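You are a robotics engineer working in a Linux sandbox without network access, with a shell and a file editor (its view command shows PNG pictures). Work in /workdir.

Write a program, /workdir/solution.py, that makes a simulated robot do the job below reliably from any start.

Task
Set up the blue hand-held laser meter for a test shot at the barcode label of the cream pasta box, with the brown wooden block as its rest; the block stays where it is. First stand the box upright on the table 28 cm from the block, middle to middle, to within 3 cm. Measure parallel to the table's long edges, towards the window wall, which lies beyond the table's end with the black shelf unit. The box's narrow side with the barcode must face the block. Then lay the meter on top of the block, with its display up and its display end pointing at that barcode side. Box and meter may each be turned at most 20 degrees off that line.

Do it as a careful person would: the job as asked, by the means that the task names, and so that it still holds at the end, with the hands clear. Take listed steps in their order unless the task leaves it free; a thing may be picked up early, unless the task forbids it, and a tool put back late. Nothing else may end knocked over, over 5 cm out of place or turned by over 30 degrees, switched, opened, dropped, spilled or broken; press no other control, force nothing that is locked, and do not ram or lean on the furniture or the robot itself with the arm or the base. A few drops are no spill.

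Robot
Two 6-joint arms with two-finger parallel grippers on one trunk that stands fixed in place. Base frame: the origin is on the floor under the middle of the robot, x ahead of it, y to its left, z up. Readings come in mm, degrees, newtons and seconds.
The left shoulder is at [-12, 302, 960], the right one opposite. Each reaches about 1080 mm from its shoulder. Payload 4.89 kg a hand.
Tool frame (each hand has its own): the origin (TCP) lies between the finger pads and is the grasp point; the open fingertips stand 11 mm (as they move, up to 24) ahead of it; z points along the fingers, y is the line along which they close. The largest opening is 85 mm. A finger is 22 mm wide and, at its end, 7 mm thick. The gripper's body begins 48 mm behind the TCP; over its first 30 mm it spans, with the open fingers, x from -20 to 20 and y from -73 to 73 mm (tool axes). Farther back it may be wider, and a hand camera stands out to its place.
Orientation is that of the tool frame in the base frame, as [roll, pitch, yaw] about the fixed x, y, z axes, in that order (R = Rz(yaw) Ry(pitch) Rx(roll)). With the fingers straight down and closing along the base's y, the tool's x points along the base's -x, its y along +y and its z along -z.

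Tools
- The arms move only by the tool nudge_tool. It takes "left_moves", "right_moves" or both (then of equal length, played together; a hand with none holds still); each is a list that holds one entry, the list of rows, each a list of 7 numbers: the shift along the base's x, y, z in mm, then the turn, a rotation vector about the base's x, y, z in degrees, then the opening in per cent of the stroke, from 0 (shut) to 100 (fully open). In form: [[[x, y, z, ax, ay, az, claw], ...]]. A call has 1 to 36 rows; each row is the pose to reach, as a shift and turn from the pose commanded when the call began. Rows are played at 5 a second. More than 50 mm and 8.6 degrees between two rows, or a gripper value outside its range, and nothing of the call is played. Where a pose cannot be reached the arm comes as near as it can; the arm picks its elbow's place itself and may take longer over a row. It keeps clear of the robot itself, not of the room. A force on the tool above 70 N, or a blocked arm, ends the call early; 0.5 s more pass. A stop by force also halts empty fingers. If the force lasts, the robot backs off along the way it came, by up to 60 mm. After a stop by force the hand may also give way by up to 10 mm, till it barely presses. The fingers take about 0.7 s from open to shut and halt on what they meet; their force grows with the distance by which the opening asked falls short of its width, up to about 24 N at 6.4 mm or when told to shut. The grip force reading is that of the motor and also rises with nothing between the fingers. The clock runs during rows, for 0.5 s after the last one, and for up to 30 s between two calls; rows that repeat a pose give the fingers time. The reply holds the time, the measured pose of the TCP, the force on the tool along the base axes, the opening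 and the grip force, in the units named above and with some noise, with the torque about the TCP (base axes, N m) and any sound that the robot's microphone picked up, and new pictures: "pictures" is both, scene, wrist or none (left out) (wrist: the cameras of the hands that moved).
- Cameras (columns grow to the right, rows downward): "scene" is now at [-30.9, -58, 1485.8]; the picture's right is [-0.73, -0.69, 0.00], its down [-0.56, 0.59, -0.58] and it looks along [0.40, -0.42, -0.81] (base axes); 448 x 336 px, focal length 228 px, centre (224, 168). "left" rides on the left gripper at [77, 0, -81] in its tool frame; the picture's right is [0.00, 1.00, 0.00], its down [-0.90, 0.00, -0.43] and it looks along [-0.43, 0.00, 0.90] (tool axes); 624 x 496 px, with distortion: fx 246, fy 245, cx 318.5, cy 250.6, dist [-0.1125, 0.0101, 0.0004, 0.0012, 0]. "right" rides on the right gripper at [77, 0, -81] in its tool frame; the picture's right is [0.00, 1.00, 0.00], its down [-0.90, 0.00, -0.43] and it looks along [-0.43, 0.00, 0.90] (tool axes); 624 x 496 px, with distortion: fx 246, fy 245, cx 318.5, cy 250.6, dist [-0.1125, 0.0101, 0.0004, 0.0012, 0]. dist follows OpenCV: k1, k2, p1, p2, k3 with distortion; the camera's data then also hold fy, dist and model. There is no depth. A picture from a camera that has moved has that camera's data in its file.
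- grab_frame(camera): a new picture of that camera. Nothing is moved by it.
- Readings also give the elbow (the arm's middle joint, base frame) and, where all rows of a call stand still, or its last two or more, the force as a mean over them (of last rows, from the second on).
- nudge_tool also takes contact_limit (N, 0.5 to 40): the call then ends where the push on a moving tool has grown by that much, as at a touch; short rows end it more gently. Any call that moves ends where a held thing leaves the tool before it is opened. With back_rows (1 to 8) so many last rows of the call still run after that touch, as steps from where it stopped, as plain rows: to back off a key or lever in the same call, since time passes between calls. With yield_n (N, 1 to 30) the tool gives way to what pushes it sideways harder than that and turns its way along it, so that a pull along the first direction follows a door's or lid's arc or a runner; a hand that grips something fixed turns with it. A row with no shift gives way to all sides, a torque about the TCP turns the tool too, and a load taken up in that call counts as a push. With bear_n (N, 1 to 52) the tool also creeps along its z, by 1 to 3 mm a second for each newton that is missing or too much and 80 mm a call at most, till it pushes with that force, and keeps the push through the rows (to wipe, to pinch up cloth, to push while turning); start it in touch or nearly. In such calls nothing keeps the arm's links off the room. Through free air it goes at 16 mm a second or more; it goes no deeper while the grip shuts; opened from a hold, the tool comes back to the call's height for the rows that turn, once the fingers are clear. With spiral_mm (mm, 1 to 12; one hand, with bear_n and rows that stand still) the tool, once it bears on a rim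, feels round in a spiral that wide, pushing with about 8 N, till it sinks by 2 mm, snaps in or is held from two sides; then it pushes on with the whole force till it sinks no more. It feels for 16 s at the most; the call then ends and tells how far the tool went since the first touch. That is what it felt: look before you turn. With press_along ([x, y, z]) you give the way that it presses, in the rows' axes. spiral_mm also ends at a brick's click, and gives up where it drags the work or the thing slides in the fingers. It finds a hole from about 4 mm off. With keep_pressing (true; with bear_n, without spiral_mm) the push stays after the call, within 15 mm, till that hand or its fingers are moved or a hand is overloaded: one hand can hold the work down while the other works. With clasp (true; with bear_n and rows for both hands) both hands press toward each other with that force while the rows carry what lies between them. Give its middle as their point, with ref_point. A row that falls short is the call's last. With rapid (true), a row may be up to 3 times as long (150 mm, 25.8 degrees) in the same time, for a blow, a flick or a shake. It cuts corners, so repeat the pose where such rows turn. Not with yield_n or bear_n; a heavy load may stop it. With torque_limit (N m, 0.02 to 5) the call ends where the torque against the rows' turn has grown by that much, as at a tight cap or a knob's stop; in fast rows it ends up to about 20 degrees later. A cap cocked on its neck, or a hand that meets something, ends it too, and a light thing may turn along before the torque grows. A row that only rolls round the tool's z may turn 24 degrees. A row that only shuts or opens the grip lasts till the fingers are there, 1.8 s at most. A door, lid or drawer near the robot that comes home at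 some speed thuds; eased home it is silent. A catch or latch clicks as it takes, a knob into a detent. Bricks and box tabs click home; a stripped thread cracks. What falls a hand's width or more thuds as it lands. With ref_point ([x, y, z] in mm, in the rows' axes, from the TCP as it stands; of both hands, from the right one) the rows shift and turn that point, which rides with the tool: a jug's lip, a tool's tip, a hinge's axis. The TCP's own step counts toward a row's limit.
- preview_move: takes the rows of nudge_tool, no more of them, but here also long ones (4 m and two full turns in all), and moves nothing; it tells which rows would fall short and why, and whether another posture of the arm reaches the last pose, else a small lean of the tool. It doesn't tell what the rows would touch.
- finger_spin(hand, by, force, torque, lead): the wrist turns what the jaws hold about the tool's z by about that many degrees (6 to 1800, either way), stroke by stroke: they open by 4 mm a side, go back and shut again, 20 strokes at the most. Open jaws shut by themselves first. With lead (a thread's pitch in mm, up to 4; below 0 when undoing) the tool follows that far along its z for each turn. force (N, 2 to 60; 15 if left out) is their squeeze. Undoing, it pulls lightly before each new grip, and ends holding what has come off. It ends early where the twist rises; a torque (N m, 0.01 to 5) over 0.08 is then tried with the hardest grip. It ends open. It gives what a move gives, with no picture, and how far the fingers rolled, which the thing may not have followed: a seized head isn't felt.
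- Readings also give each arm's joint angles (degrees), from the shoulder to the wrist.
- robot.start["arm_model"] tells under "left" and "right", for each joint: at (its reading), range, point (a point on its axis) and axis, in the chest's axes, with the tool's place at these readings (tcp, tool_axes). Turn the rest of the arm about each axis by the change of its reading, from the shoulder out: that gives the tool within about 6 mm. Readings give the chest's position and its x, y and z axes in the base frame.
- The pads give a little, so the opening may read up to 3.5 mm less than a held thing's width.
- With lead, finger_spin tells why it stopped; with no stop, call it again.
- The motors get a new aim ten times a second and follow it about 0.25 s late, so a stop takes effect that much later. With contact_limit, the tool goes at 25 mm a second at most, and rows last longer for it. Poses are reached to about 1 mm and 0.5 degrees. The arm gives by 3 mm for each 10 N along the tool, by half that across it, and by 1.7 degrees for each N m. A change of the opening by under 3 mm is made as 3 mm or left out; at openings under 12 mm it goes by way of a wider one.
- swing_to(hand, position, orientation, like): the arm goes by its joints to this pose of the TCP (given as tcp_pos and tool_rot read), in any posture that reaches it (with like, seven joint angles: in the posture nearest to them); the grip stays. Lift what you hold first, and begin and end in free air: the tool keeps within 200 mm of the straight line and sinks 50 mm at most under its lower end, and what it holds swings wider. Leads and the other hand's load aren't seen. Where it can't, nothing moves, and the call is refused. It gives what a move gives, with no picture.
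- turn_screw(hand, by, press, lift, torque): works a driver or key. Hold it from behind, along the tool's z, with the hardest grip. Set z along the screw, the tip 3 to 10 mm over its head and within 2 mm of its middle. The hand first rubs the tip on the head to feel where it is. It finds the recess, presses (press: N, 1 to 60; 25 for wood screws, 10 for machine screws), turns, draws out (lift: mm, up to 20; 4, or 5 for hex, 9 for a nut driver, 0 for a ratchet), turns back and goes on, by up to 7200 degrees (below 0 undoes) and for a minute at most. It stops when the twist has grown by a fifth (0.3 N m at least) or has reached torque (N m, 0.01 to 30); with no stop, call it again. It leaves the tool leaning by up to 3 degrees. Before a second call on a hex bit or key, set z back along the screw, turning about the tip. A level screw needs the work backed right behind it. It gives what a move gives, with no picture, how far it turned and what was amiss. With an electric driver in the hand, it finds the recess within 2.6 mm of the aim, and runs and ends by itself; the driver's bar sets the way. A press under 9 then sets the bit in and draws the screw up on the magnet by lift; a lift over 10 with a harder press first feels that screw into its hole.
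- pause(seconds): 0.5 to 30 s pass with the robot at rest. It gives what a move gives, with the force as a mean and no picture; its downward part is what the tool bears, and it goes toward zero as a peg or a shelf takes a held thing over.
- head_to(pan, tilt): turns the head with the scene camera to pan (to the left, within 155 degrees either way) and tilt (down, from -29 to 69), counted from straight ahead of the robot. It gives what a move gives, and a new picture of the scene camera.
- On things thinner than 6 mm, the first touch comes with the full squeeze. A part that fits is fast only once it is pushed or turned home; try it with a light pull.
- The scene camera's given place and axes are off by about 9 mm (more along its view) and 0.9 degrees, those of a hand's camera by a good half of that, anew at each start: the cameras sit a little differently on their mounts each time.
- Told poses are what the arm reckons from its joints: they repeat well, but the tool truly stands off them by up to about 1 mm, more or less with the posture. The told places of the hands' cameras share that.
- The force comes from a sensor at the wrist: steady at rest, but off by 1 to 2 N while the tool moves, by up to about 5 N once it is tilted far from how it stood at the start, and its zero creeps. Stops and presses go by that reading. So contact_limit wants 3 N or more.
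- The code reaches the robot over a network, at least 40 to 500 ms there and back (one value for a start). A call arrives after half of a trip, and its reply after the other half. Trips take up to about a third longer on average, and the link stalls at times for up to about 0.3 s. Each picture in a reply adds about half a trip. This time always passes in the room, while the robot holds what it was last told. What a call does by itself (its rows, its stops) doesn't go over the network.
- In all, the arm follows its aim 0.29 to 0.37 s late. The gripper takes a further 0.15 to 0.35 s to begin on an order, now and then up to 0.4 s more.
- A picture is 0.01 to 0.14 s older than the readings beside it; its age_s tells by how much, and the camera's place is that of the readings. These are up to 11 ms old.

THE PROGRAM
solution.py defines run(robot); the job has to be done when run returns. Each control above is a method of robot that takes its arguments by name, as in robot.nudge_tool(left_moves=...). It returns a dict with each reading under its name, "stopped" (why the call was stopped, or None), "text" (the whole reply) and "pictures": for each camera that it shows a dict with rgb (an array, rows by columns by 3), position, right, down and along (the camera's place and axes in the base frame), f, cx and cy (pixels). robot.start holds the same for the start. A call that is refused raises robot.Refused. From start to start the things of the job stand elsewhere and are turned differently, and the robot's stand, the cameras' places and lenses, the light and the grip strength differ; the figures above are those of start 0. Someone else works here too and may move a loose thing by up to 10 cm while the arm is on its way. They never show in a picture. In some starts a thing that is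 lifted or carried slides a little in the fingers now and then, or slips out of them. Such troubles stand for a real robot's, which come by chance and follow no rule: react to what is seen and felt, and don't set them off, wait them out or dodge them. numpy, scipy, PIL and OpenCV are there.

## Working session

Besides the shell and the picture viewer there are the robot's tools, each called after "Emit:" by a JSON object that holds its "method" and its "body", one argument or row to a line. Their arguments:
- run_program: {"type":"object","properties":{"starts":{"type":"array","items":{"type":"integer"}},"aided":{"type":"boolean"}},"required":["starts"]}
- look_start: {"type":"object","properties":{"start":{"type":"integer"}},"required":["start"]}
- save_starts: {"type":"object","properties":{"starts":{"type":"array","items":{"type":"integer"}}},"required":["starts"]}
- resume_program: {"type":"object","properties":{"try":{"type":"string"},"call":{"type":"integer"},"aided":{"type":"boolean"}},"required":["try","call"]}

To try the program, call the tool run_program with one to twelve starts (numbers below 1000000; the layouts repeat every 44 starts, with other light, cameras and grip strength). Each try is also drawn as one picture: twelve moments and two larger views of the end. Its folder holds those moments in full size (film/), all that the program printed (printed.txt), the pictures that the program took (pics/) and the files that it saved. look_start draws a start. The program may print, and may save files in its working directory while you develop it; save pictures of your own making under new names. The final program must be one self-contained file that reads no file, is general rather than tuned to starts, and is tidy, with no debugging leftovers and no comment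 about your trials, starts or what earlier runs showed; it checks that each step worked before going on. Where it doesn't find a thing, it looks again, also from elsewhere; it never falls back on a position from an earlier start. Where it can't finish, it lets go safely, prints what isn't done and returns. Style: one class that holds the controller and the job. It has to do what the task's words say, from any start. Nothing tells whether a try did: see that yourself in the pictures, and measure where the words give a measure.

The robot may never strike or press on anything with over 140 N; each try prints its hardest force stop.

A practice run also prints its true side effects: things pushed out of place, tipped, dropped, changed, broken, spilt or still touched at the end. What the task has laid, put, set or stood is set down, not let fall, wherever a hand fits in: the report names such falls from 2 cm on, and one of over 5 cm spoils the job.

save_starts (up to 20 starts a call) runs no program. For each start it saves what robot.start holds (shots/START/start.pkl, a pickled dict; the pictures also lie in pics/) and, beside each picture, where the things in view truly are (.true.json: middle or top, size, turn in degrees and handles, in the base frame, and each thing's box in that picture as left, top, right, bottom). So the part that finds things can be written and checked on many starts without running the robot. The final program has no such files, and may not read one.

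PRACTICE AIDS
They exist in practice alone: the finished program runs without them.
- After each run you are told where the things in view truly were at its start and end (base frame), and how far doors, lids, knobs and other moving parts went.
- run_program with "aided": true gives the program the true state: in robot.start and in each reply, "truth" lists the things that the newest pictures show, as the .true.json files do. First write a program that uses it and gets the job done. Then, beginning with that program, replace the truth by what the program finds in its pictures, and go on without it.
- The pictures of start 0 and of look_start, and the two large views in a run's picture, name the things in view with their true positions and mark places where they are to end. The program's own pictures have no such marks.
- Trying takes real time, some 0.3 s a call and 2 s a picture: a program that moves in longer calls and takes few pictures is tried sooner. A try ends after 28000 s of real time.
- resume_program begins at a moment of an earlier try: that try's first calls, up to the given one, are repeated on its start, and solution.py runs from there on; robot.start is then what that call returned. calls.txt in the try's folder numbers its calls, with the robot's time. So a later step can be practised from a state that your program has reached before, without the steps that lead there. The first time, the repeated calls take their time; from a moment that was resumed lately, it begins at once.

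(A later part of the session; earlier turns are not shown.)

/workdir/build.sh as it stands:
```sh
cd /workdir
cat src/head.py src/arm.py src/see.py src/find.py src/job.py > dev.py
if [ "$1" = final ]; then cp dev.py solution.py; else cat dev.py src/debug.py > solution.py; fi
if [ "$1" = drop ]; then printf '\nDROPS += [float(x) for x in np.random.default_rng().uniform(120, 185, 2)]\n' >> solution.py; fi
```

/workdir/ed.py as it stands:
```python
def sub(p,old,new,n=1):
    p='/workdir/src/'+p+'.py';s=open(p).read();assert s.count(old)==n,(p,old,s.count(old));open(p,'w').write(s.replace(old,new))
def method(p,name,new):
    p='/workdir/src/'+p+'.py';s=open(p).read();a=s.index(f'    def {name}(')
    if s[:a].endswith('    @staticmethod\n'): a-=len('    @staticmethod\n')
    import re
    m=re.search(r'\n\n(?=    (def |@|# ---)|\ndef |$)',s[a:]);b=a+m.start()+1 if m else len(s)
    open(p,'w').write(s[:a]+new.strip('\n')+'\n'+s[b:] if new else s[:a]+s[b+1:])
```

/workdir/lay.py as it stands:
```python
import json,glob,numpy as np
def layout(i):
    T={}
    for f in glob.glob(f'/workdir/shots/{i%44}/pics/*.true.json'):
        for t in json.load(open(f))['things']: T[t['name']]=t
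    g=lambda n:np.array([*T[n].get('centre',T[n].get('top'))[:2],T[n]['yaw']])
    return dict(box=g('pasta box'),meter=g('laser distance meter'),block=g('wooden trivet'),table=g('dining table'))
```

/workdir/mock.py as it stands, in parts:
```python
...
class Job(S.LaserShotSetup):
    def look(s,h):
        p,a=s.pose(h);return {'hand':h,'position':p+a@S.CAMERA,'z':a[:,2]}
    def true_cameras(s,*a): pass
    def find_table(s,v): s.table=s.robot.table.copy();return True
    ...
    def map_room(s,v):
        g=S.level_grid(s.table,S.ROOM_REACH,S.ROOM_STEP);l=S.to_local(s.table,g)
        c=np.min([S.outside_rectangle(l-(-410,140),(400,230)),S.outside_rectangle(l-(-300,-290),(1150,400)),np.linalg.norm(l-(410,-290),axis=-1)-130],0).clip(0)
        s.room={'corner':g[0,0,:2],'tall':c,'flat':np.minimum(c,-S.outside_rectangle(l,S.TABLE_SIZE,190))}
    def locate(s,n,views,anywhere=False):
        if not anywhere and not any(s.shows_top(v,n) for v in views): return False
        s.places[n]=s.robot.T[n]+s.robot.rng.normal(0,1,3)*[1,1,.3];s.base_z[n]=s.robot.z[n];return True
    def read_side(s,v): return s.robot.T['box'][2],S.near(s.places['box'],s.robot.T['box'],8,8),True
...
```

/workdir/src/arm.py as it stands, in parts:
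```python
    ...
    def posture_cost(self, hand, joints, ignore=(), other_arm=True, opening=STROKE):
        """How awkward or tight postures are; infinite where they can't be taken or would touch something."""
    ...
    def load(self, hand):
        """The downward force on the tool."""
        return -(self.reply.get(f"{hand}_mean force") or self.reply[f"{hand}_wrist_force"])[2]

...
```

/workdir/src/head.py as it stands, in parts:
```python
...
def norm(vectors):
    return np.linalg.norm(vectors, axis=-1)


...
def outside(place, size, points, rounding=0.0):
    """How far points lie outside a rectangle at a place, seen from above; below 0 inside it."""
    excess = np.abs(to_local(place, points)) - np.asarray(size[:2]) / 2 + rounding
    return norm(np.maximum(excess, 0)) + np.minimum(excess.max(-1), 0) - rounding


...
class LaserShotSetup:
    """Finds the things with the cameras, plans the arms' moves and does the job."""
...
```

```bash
        start, share = self.places[name], np.linspace(0, 1, 41)[:, None]
        climbs = end_z > TABLE_Z == self.base_z[name]
        ignore = (name, "block") if name == "meter" else (name,)
        best, best_cost = None, np.inf
        for (run_in, swivel, cost), detour, (bow, peak), (early, late) in itertools.product(
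                RUN_INS if climbs else [(0, 0, 0)], (0, 360), BOWS, ((0, 1), (0, 0.5), (0.5, 1))):
            entry = end - run_in * unit(end[2] + swivel) + swivel * UP
            turn = wrap(entry[2] - start[2])
            turn -= detour * np.sign(turn)
            cost += abs(bow) / 150 + abs(turn) / 360 + 0.1 * (late - early < 1) + climbs * distance(start, entry) / 400
            if cost >= best_cost:
                continue
            way = start + share * (entry - start)
            way += bow * np.sin(np.pi * share ** peak) * unit(bearing(entry - start) + 90)
            way[:, 2] = start[2] + turn * ramp(share[:, 0], early, late)
            over_block = max(end_z, self.base_z[name]) > TABLE_Z and not run_in
            room = self.foot_room(name, way, ("block",) if over_block else ())
            possible = np.minimum(room[0] + 150 * share[:, 0], room[-1] + 150 * (1 - share[:, 0]))
            cost += shortfall(room, np.clip(possible - 5, 0, 45), 12).max()
            if run_in:
                way = np.vstack([way, way[-1] + share[2::2] * run_in * unit(entry[2])])
                way = np.vstack([way, way[-1] - share[4::4] * swivel * UP])
            heights = self.carry_heights(name, way)
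            joints = self.joints(hand, *self.grip_pose(way, grip, heights))
            cost += self.posture_cost(hand, joints, ignore, False, SIZE[name][1]).max()
            if cost < best_cost and np.abs(np.diff(joints[:, 5])).max() < 90:
                best, best_cost = np.c_[way, heights], cost
        return best, best_cost

    def carry_heights(self, name, way):
        """Just clear of the table, rising in good time wherever the way leads over the block or the meter."""
        foot, rise = to_base(way, outline(SIZE[name])), np.zeros(len(way))
        for other in {"block", "meter"} - {name}:
            gap = outside(self.places[other], SIZE[other], foot).min(-1)
            rise = np.maximum(rise, ramp(gap, 26, 11) * (self.base_z[other] - TABLE_Z + SIZE[other][2]))
        return TABLE_Z + CARRY_HEIGHT[name] + rise

    def plan(self, name, goals, goal_costs, goal_z):
        """The best next move: to one of the goals, or to a stop on the table from which one can be reached."""
        start, own_costs = self.places[name], self.grips(name)[:, 5]
        take = self.grip_costs(name, start[None], self.base_z[name]) + own_costs + 1.5 * self.misses[name][:, None]
        leave = self.grip_costs(name, goals, goal_z) + goal_costs[:, None]
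        moves = [self.best_move(name, take + leave, goals, goal_z)]
        if moves[0] is None or moves[0]["cost"] > 7 + (leave + own_costs).min():
            middle = (start + goals[0]) / 2
            stops = np.array([(middle[0] + x, middle[1] + y, goals[0, 2] + turn) for turn in range(0, 360, 45)
                              for x, y in itertools.product(range(-240, 241, 60), repeat=2)])
            stops = stops[self.foot_room(name, stops) > 60]
            if len(stops):
                there = self.grip_costs(name, stops, TABLE_Z)
                onward = (there + own_costs + leave.min(1)[:, None]).min((0, 2))
                onward += (distance(stops, start) + distance(stops, goals[0])) / 400
                moves.append(self.best_move(name, take + there + onward[:, None] + 3, stops, TABLE_Z))
        return min(filter(None, moves), key=lambda move: move["cost"], default=None)

    def best_move(self, name, costs, ends, end_z):
        """Of the cheapest choices in costs (by hand, end and grip), the best that has a way to its end."""
        best = None
        for flat in np.argsort(costs, axis=None)[:12]:
            h, e, g = np.unravel_index(flat, costs.shape)
            if not np.isfinite(costs[h, e, g]) or (best and costs[h, e, g] + 0.5 > best["cost"]):
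                break
            grip = self.grips(name)[g]
            way, cost = self.carry_way(HANDS[h], name, grip, ends[e], end_z)
            cost = costs[h, e, g] + cost / 2
            if way is not None and (best is None or cost < best["cost"]):
                best = {"hand": HANDS[h], "grip": grip, "way": way, "cost": cost, "choice": (h, g)}
        return best

    def box_goal(self):
        """The shot's length from the block towards the window, with the barcode side facing back."""
        middle = self.places["block"] + SHOT_LENGTH * unit(self.window_heading)
        return np.r_[middle[:2], self.window_heading + 180]

    def meter_goal(self):
        """The middle of the block's top, aimed at the middle of the box's barcode side."""
        block, box = self.places["block"], self.places["box"]
        return np.r_[block[:2], bearing(box + SIZE["box"][0] / 2 * unit(box[2]) - block)]

    def box_goals(self):
        """The box's exact place, then places a little off it for when the arms can barely reach; and their costs."""
        shifts = [np.zeros(3)] + [reach * unit(angle) for reach in (7, 14) for angle in range(0, 360, 45)]
        slack = np.array([shift + turn * UP for turn in (0, -5, 5, -10, 10) for shift in shifts])
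        return self.box_goal() + slack, (norm(slack[:, :2]) / 7) ** 2 + (slack[:, 2] / 6) ** 2

    def aside_goals(self):
        """Places for the meter on bare table, out of the box's way, and their costs."""
        meter = self.places["meter"]
        spots = np.array([meter + reach * unit(angle) for reach in (100, 160, 220) for angle in range(0, 360, 30)])
        room = np.minimum(self.gap_to_box_goal(spots) - 30, self.foot_room("meter", spots))
        return spots, distance(spots, meter) / 100 + shortfall(room, 60, 10)

    def gap_to_box_goal(self, meter_places):
        return outside(self.box_goal(), SIZE["box"], to_base(meter_places, outline(SIZE["meter"]))).min(-1)
E
cat > src/see.py <<'E'

    # ------------------------------------------------------------------ seeing

    def look(self, hand):
        """A new view from a hand's camera: its pose, and maps of how well each pixel suits each thing."""
        picture = self.robot.grab_frame(camera=hand)["pictures"][hand]
        position, axes = picture["position"], np.column_stack([picture["right"], picture["down"], picture["along"]])
        view = {"hand": hand, "told": (position, axes)}
        self.aim(view)
        hidden = self.robot_pixels(view)
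        colour = self.true_colours(picture, hidden)
        tcp, tool = self.pose(hand)
        view["in_tool"] = {"hand": hand, "told": ((position - tcp) @ tool, tool.T @ axes),
                           "finger": ramp(colour.mean(-1), 0.8, 0.1)}
        colour[hidden] = np.nan
        red, green, blue = np.moveaxis(colour, -1, 0)
        light, warmth = (red + green + blue) / 3, (red - blue) / (red + blue + 0.06)
        view.update(light=light,
                    table=ramp(light, 0.3, 0.55) * ramp(np.abs(warmth), 0.16, 0.06),
                    block=ramp(warmth, 0.08, 0.3) * ramp(light, 0.02, 0.06),
                    meter=ramp(-warmth, 0.03, 0.2) * ramp(light, 0.02, 0.06),
                    box=ramp(np.sqrt(light), 0.8, 0.3),
                    card=ramp(warmth, 0.01, 0.06),
                    red=ramp((red - green) / (red + green + 0.06), 0.1, 0.3))
        return view

    def aim(self, view):
        """Correct a view's pose by what is known of its camera's mount."""
        (position, axes), mount = view["told"], self.mount[view["hand"]]
        view.update(position=position + axes @ mount[:3], axes=axes @ cv2.Rodrigues(np.radians(mount[3:]))[0])

    @staticmethod
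    def true_colours(picture, hidden):
        """A picture as the ideal lens would show it, scaled so that its bright greys, the table's top, read 1."""
        lens = np.array([[picture["f"], 0, picture["cx"]], [0, picture["fy"], picture["cy"]], [0, 0, 1]])
        sources = cv2.initUndistortRectifyMap(lens, np.array(picture["dist"]), None, LENS, CANVAS, cv2.CV_32FC1)
        colour = cv2.GaussianBlur(picture["rgb"].astype(np.float32), (0, 0), 0.6)
        colour = cv2.remap(colour, *sources, cv2.INTER_LINEAR, borderValue=(np.nan,) * 3)
        greys = colour[~hidden][::16]
        greys = greys[np.ptp(greys, axis=1) < 0.2 * greys.max(1)]
        if len(greys):
            colour /= np.median(greys[greys[:, 1] >= np.percentile(greys[:, 1], 60)], axis=0) + 1
        return colour

    def robot_pixels(self, view):
        """Where a view shows the camera's own gripper or the arms."""
        mask = np.zeros(CANVAS[::-1], np.uint8)
        position, axes = self.pose(view["hand"])
        half = self.reply[f"{view['hand']}_opening"] / 2
        tip = np.interp(half, (0, 25, 43), (24, 20, 11)) + 4
        parts = [((-20, 20), (-80, 80), (-72, -46))]
        for side in (1, -1):
            parts += [((-14, 14), (side * (half - 3), side * (half + 16)), (tip - 45, tip)),
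                      ((-20, 20), (side * (half - 12), side * (half + 34)), (-60, tip - 38))]
        for part in parts:
            paint(mask, view, position + np.array(list(itertools.product(*part))) @ axes.T, 1)
        surface = np.array([p for p in itertools.product((-1, 0, 1), repeat=3) if any(p)], float)
        surface /= norm(surface)[:, None]
        for hand in HANDS:
            balls = list(zip(self.body(hand, self.posture(hand))[2], BALL_RADII + 12))
            for centre, radius in balls[len(HAND_BALLS) + 1 if hand == view["hand"] else 0:]:
                paint(mask, view, centre + radius * surface, 1)
        return mask > 0

    def evidence(self, name, view):
        """A view's map for a thing, blank where other things may stand in front of it."""
        image = view[name].copy()
        for other in {"table": SIZE, "block": ("box", "meter"), "meter": ("box",)}.get(name, ()):
            if other in self.places:
                length, width, height = SIZE[other]
                corners = prism(length + 6, width + 6, 0, 0, height + 2)
                paint(image, view, to_base(self.places[other], corners, self.base_z[other]), np.nan)
        return image

    def candidates(self, name, views, centre, reach, z):
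        """The likeliest places of a thing, from the views laid over each other at the level of its outline."""
        length, width, rounding, low, high = SHAPE[name]
        step, yaw_step = (20, 3) if name == "table" else (5, 10)
        grid, yaws = level_grid(centre, reach + length / 2, step), np.arange(0, 180, yaw_step)

        def layer(maps, level):
            points = grid + (z + level - TABLE_Z) * UP
            values = np.array([sample(image, project(view, points)) for view, image in zip(views, maps)])
            return seen_mean(2 * values - 1, 0).astype(np.float32)

        layers = [(layer([self.evidence(name, view) for view in views], 0.3 * low + 0.7 * high), 1.0)]
        if name == "box":
            cards = [view["card"] for view in views]
            layers.append((np.mean([layer(cards, level) for level in (20, 80, 140)], 0), 0.5))
        stencil, scores = level_grid((0, 0), 0.65 * length + 30, step), []
        for yaw in yaws:
            beyond = outside(yaw * UP, (length, width), stencil, rounding)
            inner, ring = beyond < 0, (beyond > step) & (beyond < 4.5 * step)
            scores.append(sum(stencil_match(image, inner, ring, weight) for image, weight in layers))
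        allowed = np.abs(grid[..., :2] - centre[:2]).max(-1) <= reach
        if name != "table":
            allowed &= outside(self.table, TABLE_SIZE, grid, TABLE_ROUNDING) < -10
            allowed &= np.min([distance(grid, arm["base"]) for arm in self.arms.values()], 0) < ARM_REACH
        count, apart, turned = (12, 250, 10) if name == "table" else (4, 0.4 * length, 180)
        scores, found = np.array(scores) * allowed, []
        while len(found) < count and scores.max() > 0.3:
            turn, row, column = np.unravel_index(scores.argmax(), scores.shape)
            found.append(np.r_[grid[row, column, :2], yaws[turn]])
            alike = np.abs(wrap(yaws - yaws[turn], 180)) < turned
            scores[alike[:, None, None] & (distance(grid, found[-1]) < apart)] = 0
        return found

    @staticmethod
    def silhouette(view, shape, place, z):
        """Evenly spread points of a shape's outline in a view, with their pixels and outward normals there."""
        corners = project(view, to_base(place, shape, z))
        if (corners[:, 0] > OUT_OF_VIEW).all():
            order = cv2.convexHull(corners.astype(np.float32), returnPoints=False).ravel()
        else:
            order = np.arange(len(shape) // 2)
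        loop = shape[np.r_[order, order[0]]]
        length = np.r_[0, np.cumsum(norm(np.diff(loop, axis=0)) + 1e-6)]
        marks = np.linspace(0, length[-1], MARKS, endpoint=False)
        points, onward = (np.stack([np.interp(marks + d, length, column) for column in loop.T], -1) for d in (0, 0.5))
        inward = 0.9 * points + 0.1 * shape.mean(0)
        pixels, onward, inward = (project(view, to_base(place, p, z)) for p in (points, onward, inward))
        normals = (onward - pixels)[:, ::-1] * (1, -1) / (norm(onward - pixels)[:, None] + 1e-9)
        return points, pixels, normals * np.sign(dot(normals, pixels - inward))[:, None]

    def edge_marks(self, view, image, sighting, place, span):
        """Points of a thing's outline in a view, each with the nearest edge across it: pixel, normal and contrast."""
        name, _, z, _ = sighting
        shape = prism(*SHAPE[name])
        points, pixels, normals = self.silhouette(view, shape, place, z)
        zoom = max(1.0, 220 / norm(to_base(place, shape, z).mean(0) - view["position"]))
        offsets = np.arange(-span - 2, span + 2.1, 0.5)
        profiles = sample(image, pixels[:, None] + zoom * offsets[:, None] * normals[:, None])
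        steps = np.lib.stride_tricks.sliding_window_view(profiles, len(EDGE_FILTER), axis=1) @ EDGE_FILTER
        offsets, usable = offsets[4:-4], np.isfinite(steps[:, 2 * span])
        steps = np.nan_to_num(steps) * (1 - 0.3 * (offsets / span) ** 2)
        near_peak = np.abs(np.arange(len(offsets)) - steps.argmax(1)[:, None]) <= 2
        weights = (np.maximum(steps - 0.6 * steps.max(1, keepdims=True), 0) + 1e-9) * near_peak
        edges = pixels + (zoom * weights @ offsets / weights.sum(1) + EDGE_BLEED)[:, None] * normals
        return points[usable], edges[usable], normals[usable] / zoom, steps.max(1)[usable]

    def fit(self, sightings, spans, tune=False):
        """Pull sightings (name, place, z, views) onto the edges in their views; with tune, the cameras' mounts too.

        Edges are sought within each of the spans, in pixels, in turn. Gives for each sighting the place, the share of
        its outline that is confirmed, and how many outlines' worth was seen.
        """
        names, guesses, levels, _ = zip(*sightings)
        count = 3 * len(sightings)
        pictures = [(index, view, self.evidence(name, view))
                    for index, (name, _, _, views) in enumerate(sightings) for view in views]
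        values = np.concatenate([*guesses, *(self.mount[hand] for hand in HANDS if tune)])
        freedom = np.repeat([0.01 if name == "finger" else 30.0 for name in names], 3)

        def unpack(trial):
            if tune:
                self.mount = dict(zip(HANDS, trial[count:].reshape(2, 6)))
                for view in {id(view): view for _, view, _ in pictures}.values():
                    self.aim(view)
            return trial[:count].reshape(-1, 3)

        def misses(trial):
            places = unpack(trial)
            return np.concatenate([dot(project(view, to_base(places[index], points, levels[index])) - edges, normals)
                                   for (index, view, _), (points, edges, normals, _) in zip(pictures, marks)])

        def residuals(trial):
            miss, scale = misses(trial), span / 3
            robust = ramp(contrast, 0.08, 0.4) * np.sign(miss) * scale * np.sqrt(np.log1p((miss / scale) ** 2))
            return np.r_[robust, (trial - values)[:count] / freedom, 2 * trial[count:] / np.tile(MOUNT_ERROR, 2 * tune)]

        for span in spans:
            places = unpack(values)
            marks = [self.edge_marks(view, image, sightings[i], places[i], span) for i, view, image in pictures]
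            contrast = np.concatenate([mark[3] for mark in marks])
            values = least_squares(residuals, values, xtol=1e-4, ftol=1e-4, x_scale="jac").x
        confirmed = ramp(contrast, 0.08, 0.25) * ramp(np.abs(misses(values)), 3.5, 2.0)
        owner = np.repeat([index for index, _, _ in pictures], [len(mark[3]) for mark in marks])
        return [(place, float(seen_mean(confirmed[owner == index])), (owner == index).sum() / MARKS)
                for index, place in enumerate(unpack(values))]

E
cat > src/find.py <<'E'
    def locate(self, name, views, anywhere=False):
        """Find a thing in the views, near its last place or anywhere on the table, and note it. Tells if it was."""
        views = [view for view in views if anywhere or self.shows_top(view, name)]
        if not views:
            return False
        last = self.places.get(name)
        centre, reach = (self.table, TABLE_SIZE[0] / 2) if anywhere else (last, 170)
        by_block = name == "meter" and "block" in self.places and distance(centre, self.places["block"]) < reach + 100
        fits = []
        for z in (TABLE_Z, BLOCK_TOP) if by_block else (TABLE_Z,):
            guesses = self.candidates(name, views, centre, reach, z)
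            fits += [self.settle(name, views, guess, z) for guess in (guesses if anywhere else [last, *guesses])]
        if by_block:
            fits += [self.settle_leaning(views, place) for score, place, _ in fits if score > 0.25]
        fits = [fit for fit in fits if fit[0] > 0.6 and self.plausible(name, views, *fit[1:])]
        if fits:
            _, place, self.base_z[name] = max(fits, key=lambda fit: fit[0])
            if name != "meter" and last is not None:
                place[2] = last[2] + wrap(place[2] - last[2], 180)
            self.places[name] = place
        return bool(fits)

    def shows_top(self, view, name):
        """Whether a view looks down on a thing steeply enough to tell where it is."""
        rise = view["position"][2] - self.base_z[name] - SIZE[name][2]
        return rise > max(45, 0.35 * distance(view["position"], self.places[name]))

    def settle(self, name, views, guess, z, spans=(16, 8, 4, 3)):
        """Fit a thing that rests at height z. Gives a score, its place and that height."""
        place, share, seen = self.fit([(name, guess, z, views)], spans)[0]
        if name == "meter" and not slope_at(z):
            place[2] += 180 * (self.button_sign(views, place, z) < 0)
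        return share * ramp(seen, -1.5, 1.0), place, z

    def settle_leaning(self, views, place):
        """Fit the meter as leaning on the block with its display end, as after a slip at the block's edge."""
        ahead, heights = np.arange(0.0, 75.0), np.arange(TABLE_Z + 17, BLOCK_TOP - 2, 0.5)
        gradients = np.tan(np.radians([slope_at(z) for z in heights]))
        for spans in ((16, 8), (8, 4), (4, 3)):
            over = outside(self.places["block"], SIZE["block"], place + ahead[:, None] * unit(place[2])) < 0
            if not over.any():
                return 0.0, place, TABLE_Z
            z = heights[np.abs(heights + ahead[over][0] * gradients - BLOCK_TOP).argmin()]
            score, place, _ = self.settle("meter", views, place, z, spans)
        return score - 0.02, place, z

    def plausible(self, name, views, place, z):
        """Whether a fitted outline is seen broadly enough, is filled as the thing is, and has something to rest on."""
        length, width, _, _, high = SHAPE[name]
        inner = to_base(place, np.vstack([outline((length * k, width * k), high) for k in (0.5, 0.85)]), z)
        pixels = [project(view, inner).astype(np.float32) for view in views]
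        fills = np.array([sample(self.evidence(name, view), p) for view, p in zip(views, pixels)])
        breadths = [min(cv2.minAreaRect(p)[1]) for p, fill in zip(pixels, fills) if np.isfinite(fill).sum() > 3]
        if seen_mean(fills) < 0.4 or max(breadths, default=0) < 8:
            return False
        return name != "meter" or (self.meter_rests(place, z) and self.button_sign(views, place, z) > 0.3)

    def meter_rests(self, place, z):
        """Whether the meter can lie at a place and height: on the block, beside it or leaning on it."""
        if "block" not in self.places:
            return z == TABLE_Z
        middle = outside(self.places["block"], SIZE["block"], place)
        gap = outside(self.places["block"], SIZE["block"], to_base(place, outline(SIZE["meter"]), z)).min()
        if slope_at(z):
            return middle > -4 and gap < 5
        return middle < 0 if z == BLOCK_TOP else min(middle, gap) > -7

    @staticmethod
    def button_sign(views, place, z):
        """Near 1 where the red button lies behind the meter's middle, as it does when the yaw is the display end's."""
        def redness(along):
            spot = to_base(place, outline((6, 6), SIZE["meter"][2] + 5, 2) + (along, 0, 0), z)
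            return seen_mean(np.array([sample(view["red"], project(view, spot)) for view in views]))

        return redness(-BUTTON_OFFSET) - redness(BUTTON_OFFSET)

    def read_side(self, view):
        """For the box's narrow side towards the camera: its yaw, and whether it shows a barcode and a label above."""
        place = self.places["box"]
        yaw = place[2] + 180 * (to_local(place, view["position"])[0] < 0)
        across, up = np.meshgrid(np.arange(-22, 23), np.arange(125))
        face = to_base(np.r_[place[:2], yaw], np.c_[np.full(up.size, SIZE["box"][0] / 2), across.ravel(), up.ravel()])
        light = sample(view["light"], project(view, face).reshape(*up.shape, 2))
        towards = view["position"] - face[0]
        if np.isnan(light).any() or towards @ unit(yaw) < 0.3 * norm(towards):
            return yaw, False, False
        ink = (1 - light / (cv2.morphologyEx(light, cv2.MORPH_CLOSE, np.ones((27, 9))) + 1e-3))[:, 8:-8]
        blank, barcode, label = ink[38:54].mean(), ink[14:30].mean(), ink[82:122].mean()
        return yaw, barcode - blank > 0.13, label - blank > 0.15 * (barcode - blank)

    @staticmethod
    def contrast_towards(view, heading):
        """The range of brightness near the horizon: wide at a window over a black shelf, narrow on a bare wall."""
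        bearings, leans = np.meshgrid(heading + np.linspace(-16, 16, 60), np.linspace(72, 100, 60))
        light = sample(view["light"], project(view, view["position"] + 1000 * tool_axes(bearings, leans)[..., 2]))
        if np.isfinite(light).mean() < 0.3:
            return np.nan
        return np.ptp(np.log(np.nanpercentile(light, (3, 97)) + 0.05))

    def map_room(self, views):
        """Note where the table is bare, and from that how far each spot is from clutter and from the table's edge."""
        grid = level_grid(self.table, MAP_REACH, MAP_STEP)
        bare = np.zeros(grid.shape[:2], bool)
        for view in views:
            light = np.log(view["light"] + 0.05)
            rough = np.abs(cv2.GaussianBlur(light, (0, 0), 0.8) - cv2.GaussianBlur(light, (0, 0), 2.0)) > 0.012
            clean = (view["table"] > 0.5) & (cv2.blur(rough.astype(np.float32), (15, 15)) < 0.06)
            close = norm(grid - view["position"]) < 900
            bare |= close & (sample(clean.astype(np.float32), project(view, grid)) > 0.5)
        for name, place in self.places.items():
            bare |= outside(place, SIZE[name], grid) < 60
        inside = -outside(self.table, TABLE_SIZE, grid, TABLE_ROUNDING)
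        _, blots, sizes, _ = cv2.connectedComponentsWithStats((~bare & (inside > 40)).astype(np.uint8))
        bare = (blots == 0) | (sizes[blots, cv2.CC_STAT_AREA] < 50)
        bare = cv2.morphologyEx(bare.astype(np.uint8), cv2.MORPH_OPEN, np.ones((13, 13)))
        clear = cv2.distanceTransform(bare, cv2.DIST_L2, 5) * MAP_STEP
        self.room = {"corner": grid[0, 0, :2], "tall": clear, "flat": np.minimum(clear, inside)}

    def room_at(self, kind, points):
        """The distance from points to clutter ("tall"), or to clutter and the table's edge ("flat")."""
        cells = np.rint((points[..., :2] - self.room["corner"]) / MAP_STEP).astype(int)
        cells = np.clip(cells, 0, len(self.room[kind]) - 1)
        return self.room[kind][cells[..., 1], cells[..., 0]]
E
cat > src/job.py <<'E'

    # ------------------------------------------------------------------ looking round

    def survey(self):
        """Find the table, the way to the window and the things, and true the cameras by them."""
        for hand in HANDS:
            position = self.pose(hand)[0]
            if position[2] < SAFE_Z:
                self.line(hand, np.r_[position[:2], SAFE_Z], settle=0)
        views = self.look_from({hand: self.lookout(hand, -28, heading=0) for hand in HANDS})
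        views += self.look_from({hand: self.lookout(hand, -18, 600, 1200, 0, 0) for hand in HANDS})
        if not self.find_table(views):
            views += self.look_from({hand: self.lookout(hand, -10, 520, 1330, 0, 10) for hand in HANDS})
            if not self.find_table(views):
                raise RuntimeError("the table was not found")
        views += self.find_window()
        for name in SIZE:
            self.locate(name, views, anywhere=True)
        self.true_cameras(views)
        self.window_heading = self.table[2] + 180 * round((self.window_heading - self.table[2]) / 180)
        self.map_room(views)
        views += [self.find(name) for name in SIZE]
        self.map_room(views)

    def look_from(self, postures):
        """Take the hands to postures, as far as they can go there, and look from them."""
        waiting = [hand for hand, joints in postures.items() if not self.travel(hand, joints)]
        for hand in waiting:
            self.travel(hand, postures[hand])
        return [self.look(hand) for hand in postures]

    def true_cameras(self, views):
        """Work out how the cameras sit on their mounts, from the fingers and all that is known on the table.

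        Gives the share of the table's outline that is then confirmed.
        """
        in_tool = [view["in_tool"] for view in views]
        sightings = [("finger", np.array([0, side * FINGER_Y, 0]), 0.0, in_tool) for side in (1, -1)]
        sightings += [(name, place, self.base_z[name], views) for name, place in self.places.items()]
        if self.table is not None:
            sightings.append(("table", self.table, TABLE_Z, views))
        fits = self.fit(sightings, (40, 32, 32, 24, 16, 12, 8, 4) if self.table is None else (8, 4, 3), tune=True)
        self.places = {name: fit[0] for name, fit in zip(self.places, fits[2:])}
        if self.table is not None:
            self.table = fits[-1][0]
        for view in views:
            self.aim(view)
        return fits[-1][1]

    def find_table(self, views):
        """Seek the table's outline all over the space in front of the robot. Tells whether it was found."""
        self.true_cameras(views)
        guesses = self.candidates("table", views, 800 * unit(0.0), 900, TABLE_Z)
        fits = [self.fit([("table", guess, TABLE_Z, views)], (16, 8, 4))[0] for guess in guesses]
        self.table = max(fits, key=lambda fit: fit[1], default=[None])[0]
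        if fits and self.true_cameras(views) < 0.4:
            self.table = None
        return self.table is not None

    def find_window(self):
        """Look along the table both ways to tell the window end from the other. Gives the views."""
        leftwards = self.table[2] % 180
        headings = dict(zip(HANDS, (leftwards, leftwards - 180)))
        for lean in (45, 58):
            views = []
            for hand, heading in headings.items():
                spots = np.array([self.lookout(hand, swing, reach, heading=heading, lean=lean)
                                  for swing in (-24, -12, 0) for reach in (480, 620)])
                spot = spots[np.argmin(self.posture_cost(hand, spots) + np.abs(spots[:, 0]) / 100)]
                self.make_way(hand, spot[None])
                views += self.look_from({hand: spot})
            left, right = (self.contrast_towards(view, headings[view["hand"]]) for view in views)
            if abs(left - right) > 0.25:
                self.window_heading = headings["left" if left > right else "right"]
                return views
        raise RuntimeError("the window end of the table was not found")

    def find(self, name):
        """Make sure of a thing's place by a close look; where that fails, search the table for it. Gives the view."""
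        if name in self.places and (view := self.inspect(name)):
            return view
        for swing, reach in ((15, 450), (-20, 480), (45, 480), (5, 720), (-30, 720), (70, 400)):
            for hand in reversed(HANDS):
                there = self.travel(hand, self.lookout(hand, swing, reach, lean=5))
                if there and self.locate(name, [self.look(hand)], anywhere=True) and (view := self.inspect(name)):
                    return view
        raise RuntimeError(f"the {name} was not found {'standing upright' if name == 'box' else 'lying face up'}")

    def inspect(self, name):
        """Look at a thing from close by, from up to three sides. Gives the view that showed it, or None.

        The box has to show a barcode. Both its narrow sides carry one; the side with the label above it is taken.
        """
        tried = []
        for _ in range(3):
            hand, joints, camera = self.viewpoint(name, tried)
            if hand is None:
                break
            tried.append(camera)
            self.make_way(hand, joints[None])
            self.travel(hand, joints)
            view = self.look(hand)
            if not self.locate(name, [view]):
                continue
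            if name != "box":
                return view
            yaw, barcode, label = self.read_side(view)
            if barcode:
                self.places[name][2] = yaw if label else yaw + 180
                return view
        return None

    def viewpoint(self, name, tried):
        """The handiest hand, posture and camera place for a clear look at a thing, away from those tried so far."""
        place = self.places[name]
        target = np.r_[place[:2], self.base_z[name] + SIZE[name][2] / 2]
        if name == "box":
            aims = [(place[2] + side + turn, slant, abs(turn) / 30 + abs(slant - 46) / 20)
                    for side in (0, 180) for turn in (0, 20, -20, 40, -40) for slant in (38, 46, 54)]
        else:
            aims = [(heading, slant, slant / 30) for heading in range(0, 360, 30) for slant in (5, 25, 40)]
        headings, slants, costs, lengths = np.array([(*aim, length) for aim in aims for length in (340, 410, 480)]).T
        sights = lengths[:, None] * tool_axes(headings, slants)[..., 2]
        cameras, axes = target - sights, tool_axes(headings, slants - 10)
        costs += lengths / 150 + np.maximum(outside(self.table, TABLE_SIZE, cameras) - 60, 0) / 100
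        costs += 6 * sum(norm(cameras - camera) < 200 for camera in tried)
        rays = target - np.linspace(0.1, 1, 20)[:, None, None] * sights
        costs += 4 * ((self.room_at("tall", rays) < 20) & (rays[..., 2] < TABLE_Z + 300)).any(0)
        if name != "box" and "box" in self.places:
            behind = outside(self.places["box"], SIZE["box"], rays) < SIZE[name][0] / 2
            costs += 4 * (behind & (rays[..., 2] < TABLE_Z + SIZE["box"][2])).any(0)
        joints = np.array([self.joints(hand, cameras - axes @ CAMERA, axes) for hand in HANDS])
        totals = np.array([costs + self.posture_cost(hand, postures, other_arm=False)
                           + np.nan_to_num(np.abs(postures - self.posture(hand)).max(1)) / 120
                           for hand, postures in zip(HANDS, joints)])
        h, best = np.unravel_index(totals.argmin(), totals.shape)
        return HANDS[h] if np.isfinite(totals[h, best]) else None, joints[h, best], cameras[best]

    def stays(self, name, hand):
        """Whether a new look shows the thing still where it was. From low down, the box is known by its barcode."""
        last, z, view = self.places[name], self.base_z[name], self.look(hand)
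        if not self.shows_top(view, name):
            return self.read_side(view)[1]
        return self.locate(name, [view]) and near(self.places[name], last, 10, 6) and abs(self.base_z[name] - z) < 6

    def between_fingers(self, name, hand):
        """A last look before gripping, when the fingers already hide a part of the thing."""
        view = self.look(hand)
        place, share, _ = self.fit([(name, self.places[name], self.base_z[name], [view])], (8, 4))[0]
        return not self.shows_top(view, name) or (share > 0.5 and near(place, self.places[name], 8, 8))

    # ------------------------------------------------------------------ handling

    def shift(self, name, goals, goal_costs, goal_z=TABLE_Z):
        """One go at moving a thing towards a goal. It ends with the hand open and clear, and the thing seen anew."""
        move = self.plan(name, goals, goal_costs, goal_z)
        if move is None:
            raise RuntimeError(f"no arm can take the {name} to its place")
        hand, grip, planned = move["hand"], move["grip"], self.places[name]
        if self.approach(name, move) and self.take(name, hand, grip):
            self.carry(name, hand, grip, move["way"])
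            self.put_down()
        else:
            self.set_claw(hand, grip[4])
            self.misses[name][move["choice"]] += near(self.places[name], planned, 10, 6)
        self.withdraw(name, hand, grip)
        if not self.locate(name, [self.look(hand)]):
            self.find(name)

    def approach(self, name, move):
        """Bring the open fingers round the thing in stages, checking before each that it has not been moved."""
        hand, grip = move["hand"], self.sloped(move["grip"], self.base_z[name])
        clear = self.stand_off(name, grip)

        def pose(back):
            return self.grip_pose(self.places[name], grip, self.base_z[name], back)

        hovers = self.joints(hand, *pose(clear + np.linspace(HOVER[name], 0, 6)))
        usable = (hovers[:, 2] > 12) & np.isfinite(self.posture_cost(hand, hovers, other_arm=False))
        hover = hovers[usable][0] if usable.any() else hovers[-1]
        carrying = self.joints(hand, *self.grip_pose(move["way"][::5, :3], move["grip"], move["way"][::5, 3]))
        self.make_way(hand, np.vstack([hover, carrying]))
        if not self.travel(hand, hover):
            return False
        for back, options in ((clear, {}), (0.0, {"contact_limit": 5})):
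            if not self.stays(name, hand):
                return False
            self.claw[hand] = 100 * grip[4] / STROKE
            self.empty_load = self.load(hand)
            if not self.line(hand, *pose(back), **options):
                return False
        return self.between_fingers(name, hand)

    def take(self, name, hand, grip):
        self.set_claw(hand, SIZE[name][1] - SQUEEZE)
        self.held = (name, hand, grip) if self.holds(name, hand) else None
        return self.held is not None

    def holds(self, name, hand):
        return abs(self.reply[f"{hand}_opening"] - SIZE[name][1]) < 6

    def bears(self, name, hand):
        """Whether the thing hangs in the hand. The meter is too light to be weighed."""
        return self.holds(name, hand) and (name != "box" or self.load(hand) - self.empty_load > BOX_WEIGHT / 2)

    def held_place(self, hand, grip):
        """Where a thing is that sits in the hand as it was gripped."""
        position, axes = self.pose(hand)
        heading = bearing(axes[:, 1]) - 90
        return np.r_[(position - grip[2] * unit(heading))[:2], heading - grip[0]]

    def carry(self, name, hand, grip, way):
        """Lift the held thing and take it along the way, breaking off where it slips out or slides onto the table."""
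        start = self.held_place(hand, grip)
        offset = np.r_[(start - way[0, :3])[:2], wrap(start[2] - way[0, 2]), 0]
        way = polyline(way + np.linspace(1, 0, len(way))[:, None] * offset, 20)
        legs, pace, guard = 1, {"step": CARRY_STEP[name], "settle": 0}, {}
        if name == "box":
            legs = int(max(distance(way[1:], way[:-1]).sum() / 100, abs(way[-1, 2] - way[0, 2]) / 45)) + 1
            guard = {"contact_limit": TOUCH}
        going = self.line(hand, *self.grip_pose(way[0, :3], grip, way[0, 3]), **pace)
        for leg in np.array_split(way, legs):
            if not going or not self.bears(name, hand):
                break
            going = self.play(hand, *self.grip_pose(leg[:, :3], grip, leg[:, 3]), **pace, **guard)

    def put_down(self):
        """Lower what is held until it is felt to stand, and let go."""
        name, hand, grip = self.held
        if self.bears(name, hand):
            below = np.r_[self.pose(hand)[0][:2], TABLE_Z + grip[3] - 5]
            self.line(hand, below, step=5, settle=0, contact_limit=TOUCH)
        self.set_claw(hand, grip[4])
        self.held = None
        self.places[name] = self.held_place(hand, grip)

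    def withdraw(self, name, hand, grip):
        """Draw the open fingers back until they are above the thing."""
        position, axes = self.pose(hand)
        rise = self.base_z[name] + grip[3] - self.stand_off(name, grip) * axes[2, 2] - position[2]
        if name == "meter":
            rise += SIZE["block"][2]
        if rise > 2:
            self.line(hand, position + rise / axes[2, 2] * axes[:, 2], step=20)

    # ------------------------------------------------------------------ the job

    def box_is_set(self):
        return near(self.places["box"], self.box_goal(), 20, 13)

    def meter_is_set(self):
        along, across = to_local(self.places["block"], self.places["meter"])
        turn = wrap(self.places["meter"][2] - self.meter_goal()[2])
        return self.base_z["meter"] == BLOCK_TOP and abs(along) < 25 and abs(across) < 8 and abs(turn) < 5

    def arrange(self):
        """Move whichever thing is next out of place, and look at all three anew whenever one has come to its place."""
        for _ in range(MOST_MOVES):
            if not self.box_is_set():
                if self.gap_to_box_goal(self.places["meter"]) < 25:
                    self.shift("meter", *self.aside_goals())
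                else:
                    self.shift("box", *self.box_goals())
                arrived = self.box_is_set()
            elif not self.meter_is_set():
                self.shift("meter", self.meter_goal()[None], np.zeros(1), BLOCK_TOP)
                arrived = self.meter_is_set()
            else:
                return
            if arrived:
                for name in SIZE:
                    self.find(name)
        if not (self.box_is_set() and self.meter_is_set()):
            raise RuntimeError("the things did not stay where they were put")

    def stand_clear(self):
        """Set down whatever is still held, and raise the hands away from the things."""
        if self.held:
            held = self.held
            self.put_down()
            self.withdraw(*held)
        for hand in HANDS:
            if self.pose(hand)[0][2] < SAFE_Z:
                self.travel(hand, self.lookout(hand, -20))

    def run(self):
        try:
            self.survey()
            self.arrange()
            print("Done: the box stands in line with the block, and the meter lies on the block, aimed at the barcode.")
        except (RuntimeError, ValueError, self.robot.Refused) as trouble:
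            box_set = len(self.places) == len(SIZE) and self.box_is_set()
            print(f"Not done: {'' if box_set else 'standing the box and '}laying the meter, because {trouble}.")
        finally:
            self.stand_clear()


def run(robot):
    LaserShotSetup(robot).run()
E
sh build.sh && wc -l dev.py && awk 'length>120{print FILENAME": "FNR": "length}' dev.py; python3 -m pyflakes dev.py 2>&1 | head; cat mock.py replay.py
```

```text
1159 dev.py
python3.13: No module named pyflakes
import pickle,sys,time,io,contextlib,numpy as np
from scipy.spatial.transform import Rotation as R
from lay import layout
import dev as S
class Refused(Exception): pass
class Bot:
    Refused=Refused
    def __init__(s,i,rng,slip,move):
        s.start=pickle.load(open(f'/workdir/shots/{i}/start.pkl','rb'));s.r={k:v for k,v in s.start.items() if k!='pictures'}
        s.T=layout(i);s.table=s.T.pop('table');s.table[:2]+=(S.unit(s.table[2])*15+S.unit(s.table[2]+90)*10)[:2]
        s.z={k:765. for k in s.T};s.held=None;s.rng=rng;s.slip=slip;s.move=move;s.notes=[];s.t=0;s.grips=0
    def nudge_tool(s,pictures=None,contact_limit=None,**m):
        (k,(rows,)),=m.items();h=k[:-6];rows=np.array(rows);assert len(rows)<=36
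        p0=np.array(s.r[h+'_tcp_pos']);a0=R.from_euler('xyz',s.r[h+'_tool_rot'],degrees=True);pp=np.zeros(3);pr=R.identity();stopped=None
        if not np.isfinite(rows).all(): raise Refused('nan')
        for row in rows:
            rr=R.from_rotvec(row[3:6],degrees=True);step=np.linalg.norm(row[:3]-pp)
            if step>50 or np.degrees((rr*pr.inv()).magnitude())>8.6: raise Refused('row')
            pp,pr=row[:3],rr;p=p0+pp;a=rr*a0;s.t+=.2;A=a.as_matrix()
            if not np.isfinite(s.job.joints(h,p,A)).all(): s.notes.append('unreach');continue
            s.r[h+'_tcp_pos']=p.tolist();s.r[h+'_tool_rot']=a.as_euler('xyz',degrees=True).tolist()
            if s.move and not s.held and np.linalg.norm(p-np.r_[s.T[s.move][:2],765+S.SIZE[s.move][2]])<110: s.shove()
            if s.held and s.held[0]==h:
                _,n,rel,dy,dz=s.held;s.T[n]=np.r_[(p+A@rel)[:2],S.bearing(A[:,1])+dy];z=p[2]-dz
                floor=800. if n=='meter' and S.outside_rectangle(S.to_local(s.T['block'],s.T[n]),S.SIZE['block'])<0 else 765.
                s.z[n]=floor
                if contact_limit and z<=floor: stopped='touch';break
                if step>1 and z>floor+5 and s.rng.random()<s.slip*.2:
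                    s.held=None;s.r[h+'_opening']=10.;stopped='left';s.notes.append(f'slip{n[0]}{s.gap(n):.0f}');break
        want=rows[-1,6]*.85
        if want>58:
            s.r[h+'_opening']=want
            if s.held and s.held[0]==h: s.held=None
        elif not s.held and not stopped:
            s.r[h+'_opening']=0.
            for n in('box','meter'):
                l=S.to_local(s.T[n],p)
                if abs(l[0])<55 and abs(l[1])<14 and p[2]<s.z[n]+S.SIZE[n][2]+8:
                    s.held=(h,n,A.T@(np.r_[s.T[n][:2],p[2]]-p),s.T[n][2]-S.bearing(A[:,1]),p[2]-s.z[n]);s.r[h+'_opening']=S.SIZE[n][1];s.grips+=1
        s.r[h+'_wrist_force']=[0,0,-5.8 if s.held and s.held[:2]==(h,'box') else 0];s.r['stopped']=stopped;s.t+=.8;s.r['time_s']=s.t
        return dict(s.r)
    def gap(s,n,pl=None):
        f=S.to_base(s.T[n] if pl is None else pl,S.outline(S.SIZE[n],0,12))
        return min(S.outside_rectangle(S.to_local(s.T[o],f),S.SIZE[o]).min() for o in s.T if o!=n)
    def shove(s):
        n,s.move=s.move,None
        for _ in range(30):
            pl=s.T[n]+s.rng.uniform(50,100)*S.unit(s.rng.uniform(0,360))
            if s.gap(n,pl)>20 and S.outside_rectangle(S.to_local(s.table,S.to_base(pl,S.outline(S.SIZE[n]))),(1540,900)).max()<10: s.T[n]=pl;s.notes.append('moved'+n[0]);return
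class Job(S.LaserShotSetup):
    def look(s,h):
        p,a=s.pose(h);return {'hand':h,'position':p+a@S.CAMERA,'z':a[:,2]}
    def true_cameras(s,*a): pass
    def find_table(s,v): s.table=s.robot.table.copy();return True
    def contrast_towards(s,v,h): return (2. if abs(S.wrap(h-s.table[2]))>90 else 1.) if v['z']@S.unit(h)>.6 else np.nan
    def map_room(s,v):
        g=S.level_grid(s.table,S.ROOM_REACH,S.ROOM_STEP);l=S.to_local(s.table,g)
        c=np.min([S.outside_rectangle(l-(-410,140),(400,230)),S.outside_rectangle(l-(-300,-290),(1150,400)),np.linalg.norm(l-(410,-290),axis=-1)-130],0).clip(0)
        s.room={'corner':g[0,0,:2],'tall':c,'flat':np.minimum(c,-S.outside_rectangle(l,S.TABLE_SIZE,190))}
    def locate(s,n,views,anywhere=False):
        if not anywhere and not any(s.shows_top(v,n) for v in views): return False
        s.places[n]=s.robot.T[n]+s.robot.rng.normal(0,1,3)*[1,1,.3];s.base_z[n]=s.robot.z[n];return True
    def read_side(s,v): return s.robot.T['box'][2],S.near(s.places['box'],s.robot.T['box'],8,8),True
    def between_fingers(s,n,h): return True
    def carry(s,n,h,g,way):
        if n=='meter' and len(way)==41 and way[-1,3]>810 and s.base_z[n]<800: s.robot.notes.append('direct')
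        if len(way)>41: s.robot.notes.append('side' if abs(way[-1,2]-way[-11,2])>1 else 'end')
        return super().carry(n,h,g,way)
    def travel(s,h,g):
        ok=super().travel(h,g)
        if not ok: s.robot.notes.append('noroute:'+sys._getframe(1).f_code.co_name)
        return ok
def one(i,seed=0,slip=0,move=None):
    b=Bot(i,np.random.default_rng(seed*100+i),slip,move);j=b.job=Job(b);t=time.time();o=io.StringIO()
    with contextlib.redirect_stdout(o): j.run()
    goal=np.r_[(b.T['block']+280*S.unit(b.table[2]-180))[:2],b.table[2]]
    return f"{i} {'ok' if o.getvalue().startswith('Done') else o.getvalue()[9:].strip()} t{b.t:.0f} g{b.grips} d{np.linalg.norm((b.T['box']-goal)[:2]):.0f} cpu{time.time()-t:.0f} {' '.join(dict.fromkeys(b.notes))}",j
def f(a): return one(*a)[0]
if __name__=='__main__':
    import multiprocessing as mp
    seed,slip,move=int(sys.argv[1]),float(sys.argv[2]),sys.argv[3];ids=list(map(int,sys.argv[4:])) or range(44)
    with mp.Pool(2) as p: out=p.map(f,[(i,seed,slip,None if move=='-' else move) for i in ids],1)
    print('\n'.join(o for o in out if ' ok ' not in o or 'direct' in o or 'noroute' in o or 'unreach' in o or len(ids)<44));print('side',sum('side' in o for o in out),'ok',sum(' ok ' in o for o in out),'max t',max(int(o.split(' t')[-1].split()[0]) for o in out if ' ok ' in o))
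"""helpers for runs made by the new program"""
from vtest import *
import glob
def load(run):
    run=sorted(glob.glob(f'/workdir/runs/{run}*'))[0].split('/')[-1]
    return next(runs(run))
def state(run,i,post=False):
    r,D=load(run);j=job(r);d=D['data'][i]
    j.mount=dict(d['mount']);j.places={k:v.copy() for k,v in d['places'].items()};j.base_z=dict(d['base_z']);j.table=d['table'] if d['table'] is not None else D['table']
    return j,D['data']
def pics(run,idx,out,cols=3,sc=0.7):
    from mont import mont
    r,D=load(run)
    mont([D['data'][i]['picture']['rgb'][...,::-1].copy() for i in idx],out,cols,sc,[f"{i} {D['data'][i]['camera']}" for i in idx])
if __name__=='__main__':
    pics(sys.argv[1],[int(a) for a in sys.argv[2].split(',')],'/workdir/v/p.png',int(sys.argv[3]) if len(sys.argv)>3 else 3,float(sys.argv[4]) if len(sys.argv)>4 else 0.7)
```

```bash
cd /workdir && python3 - <<'E'
from ed import *
sub('job','self.posture_cost(hand, spots) + np.abs(spots[:, 0]) / 100)]','self.posture_cost(hand, spots) + np.nan_to_num(np.abs(spots[:, 0])) / 100)]')
import re
s=open('mock.py').read()
s=s.replace("import dev as S","import dev as S\nS.outside_rectangle=lambda l,size,r=0.:S.outside(np.zeros(3),size,l,r)").replace('S.ROOM_REACH,S.ROOM_STEP','S.MAP_REACH,S.MAP_STEP')
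open('mock.py','w').write(s)
E
sh build.sh; cat > reg.py <<'E'
import pickle,sys,numpy as np,dev as N,dev_pre as O
class R:
    Refused=Exception
    def __init__(s,start): s.start=start
    def grab_frame(s,camera): return {'pictures':{camera:s.pic}}
for run in sys.argv[1:]:
    D=pickle.load(open(f'runs/{run}/data.pkl','rb'));st=pickle.load(open(f"shots/{int(run.split('start')[1])%44}/start.pkl",'rb'))
    out=[]
    for M in (O,N):
        r=R(st);j=M.LaserShotSetup(r);res=[]
        def view(i):
            d=D['data'][i];r.pic=d['picture'];j.reply=d['reply'];return j.look(d['camera'])
        V=[view(i) for i in range(4)];j.find_table(V);V+=[view(4),view(5)]
        for n in M.SIZE: j.locate(n,V,anywhere=True)
        j.true_cameras(V);j.map_room(V);res+=[j.table,*j.places.values(),*j.mount.values(),[j.room['flat'].mean()]]
        for i in range(6,len(D['data'])):
            d=D['data'][i];j.mount=dict(d['mount']);j.table=d['table'];v=view(i)
            for n in d['places']:
                j.places={k:p.copy() for k,p in d['places'].items()};j.base_z=dict(d['base_z'])
                if np.linalg.norm(v['position'][:2]-j.places[n][:2])<330:
                    res.append([j.locate(n,[v]),*j.places[n],j.base_z[n]])
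                    if n=='box': res.append(list(j.read_side(v)))
        out.append(res)
    diffs=[np.abs(np.array(a,float)-np.array(b,float)).max() for a,b in zip(*out)]
    print(run,len(out[0]),len(out[1]),'max diff',np.round(sorted(diffs)[-3:],3))
E
(OMP_NUM_THREADS=1 python3 reg.py 020_start43 019_start10 & OMP_NUM_THREADS=1 python3 reg.py 019_start8 020_start129; wait) 2>&1 | tail; OMP_NUM_THREADS=1 timeout 400 python3 mock.py 1 0 -
```

```text
019_start8 43 43 max diff [0.    0.001 0.002]
020_start129 107 107 max diff [0.001 0.001 0.001]
020_start43 93 93 max diff [0.001 0.001 0.001]
019_start10 45 45 max diff [0. 0. 0.]

side 17 ok 44 max t 151
```

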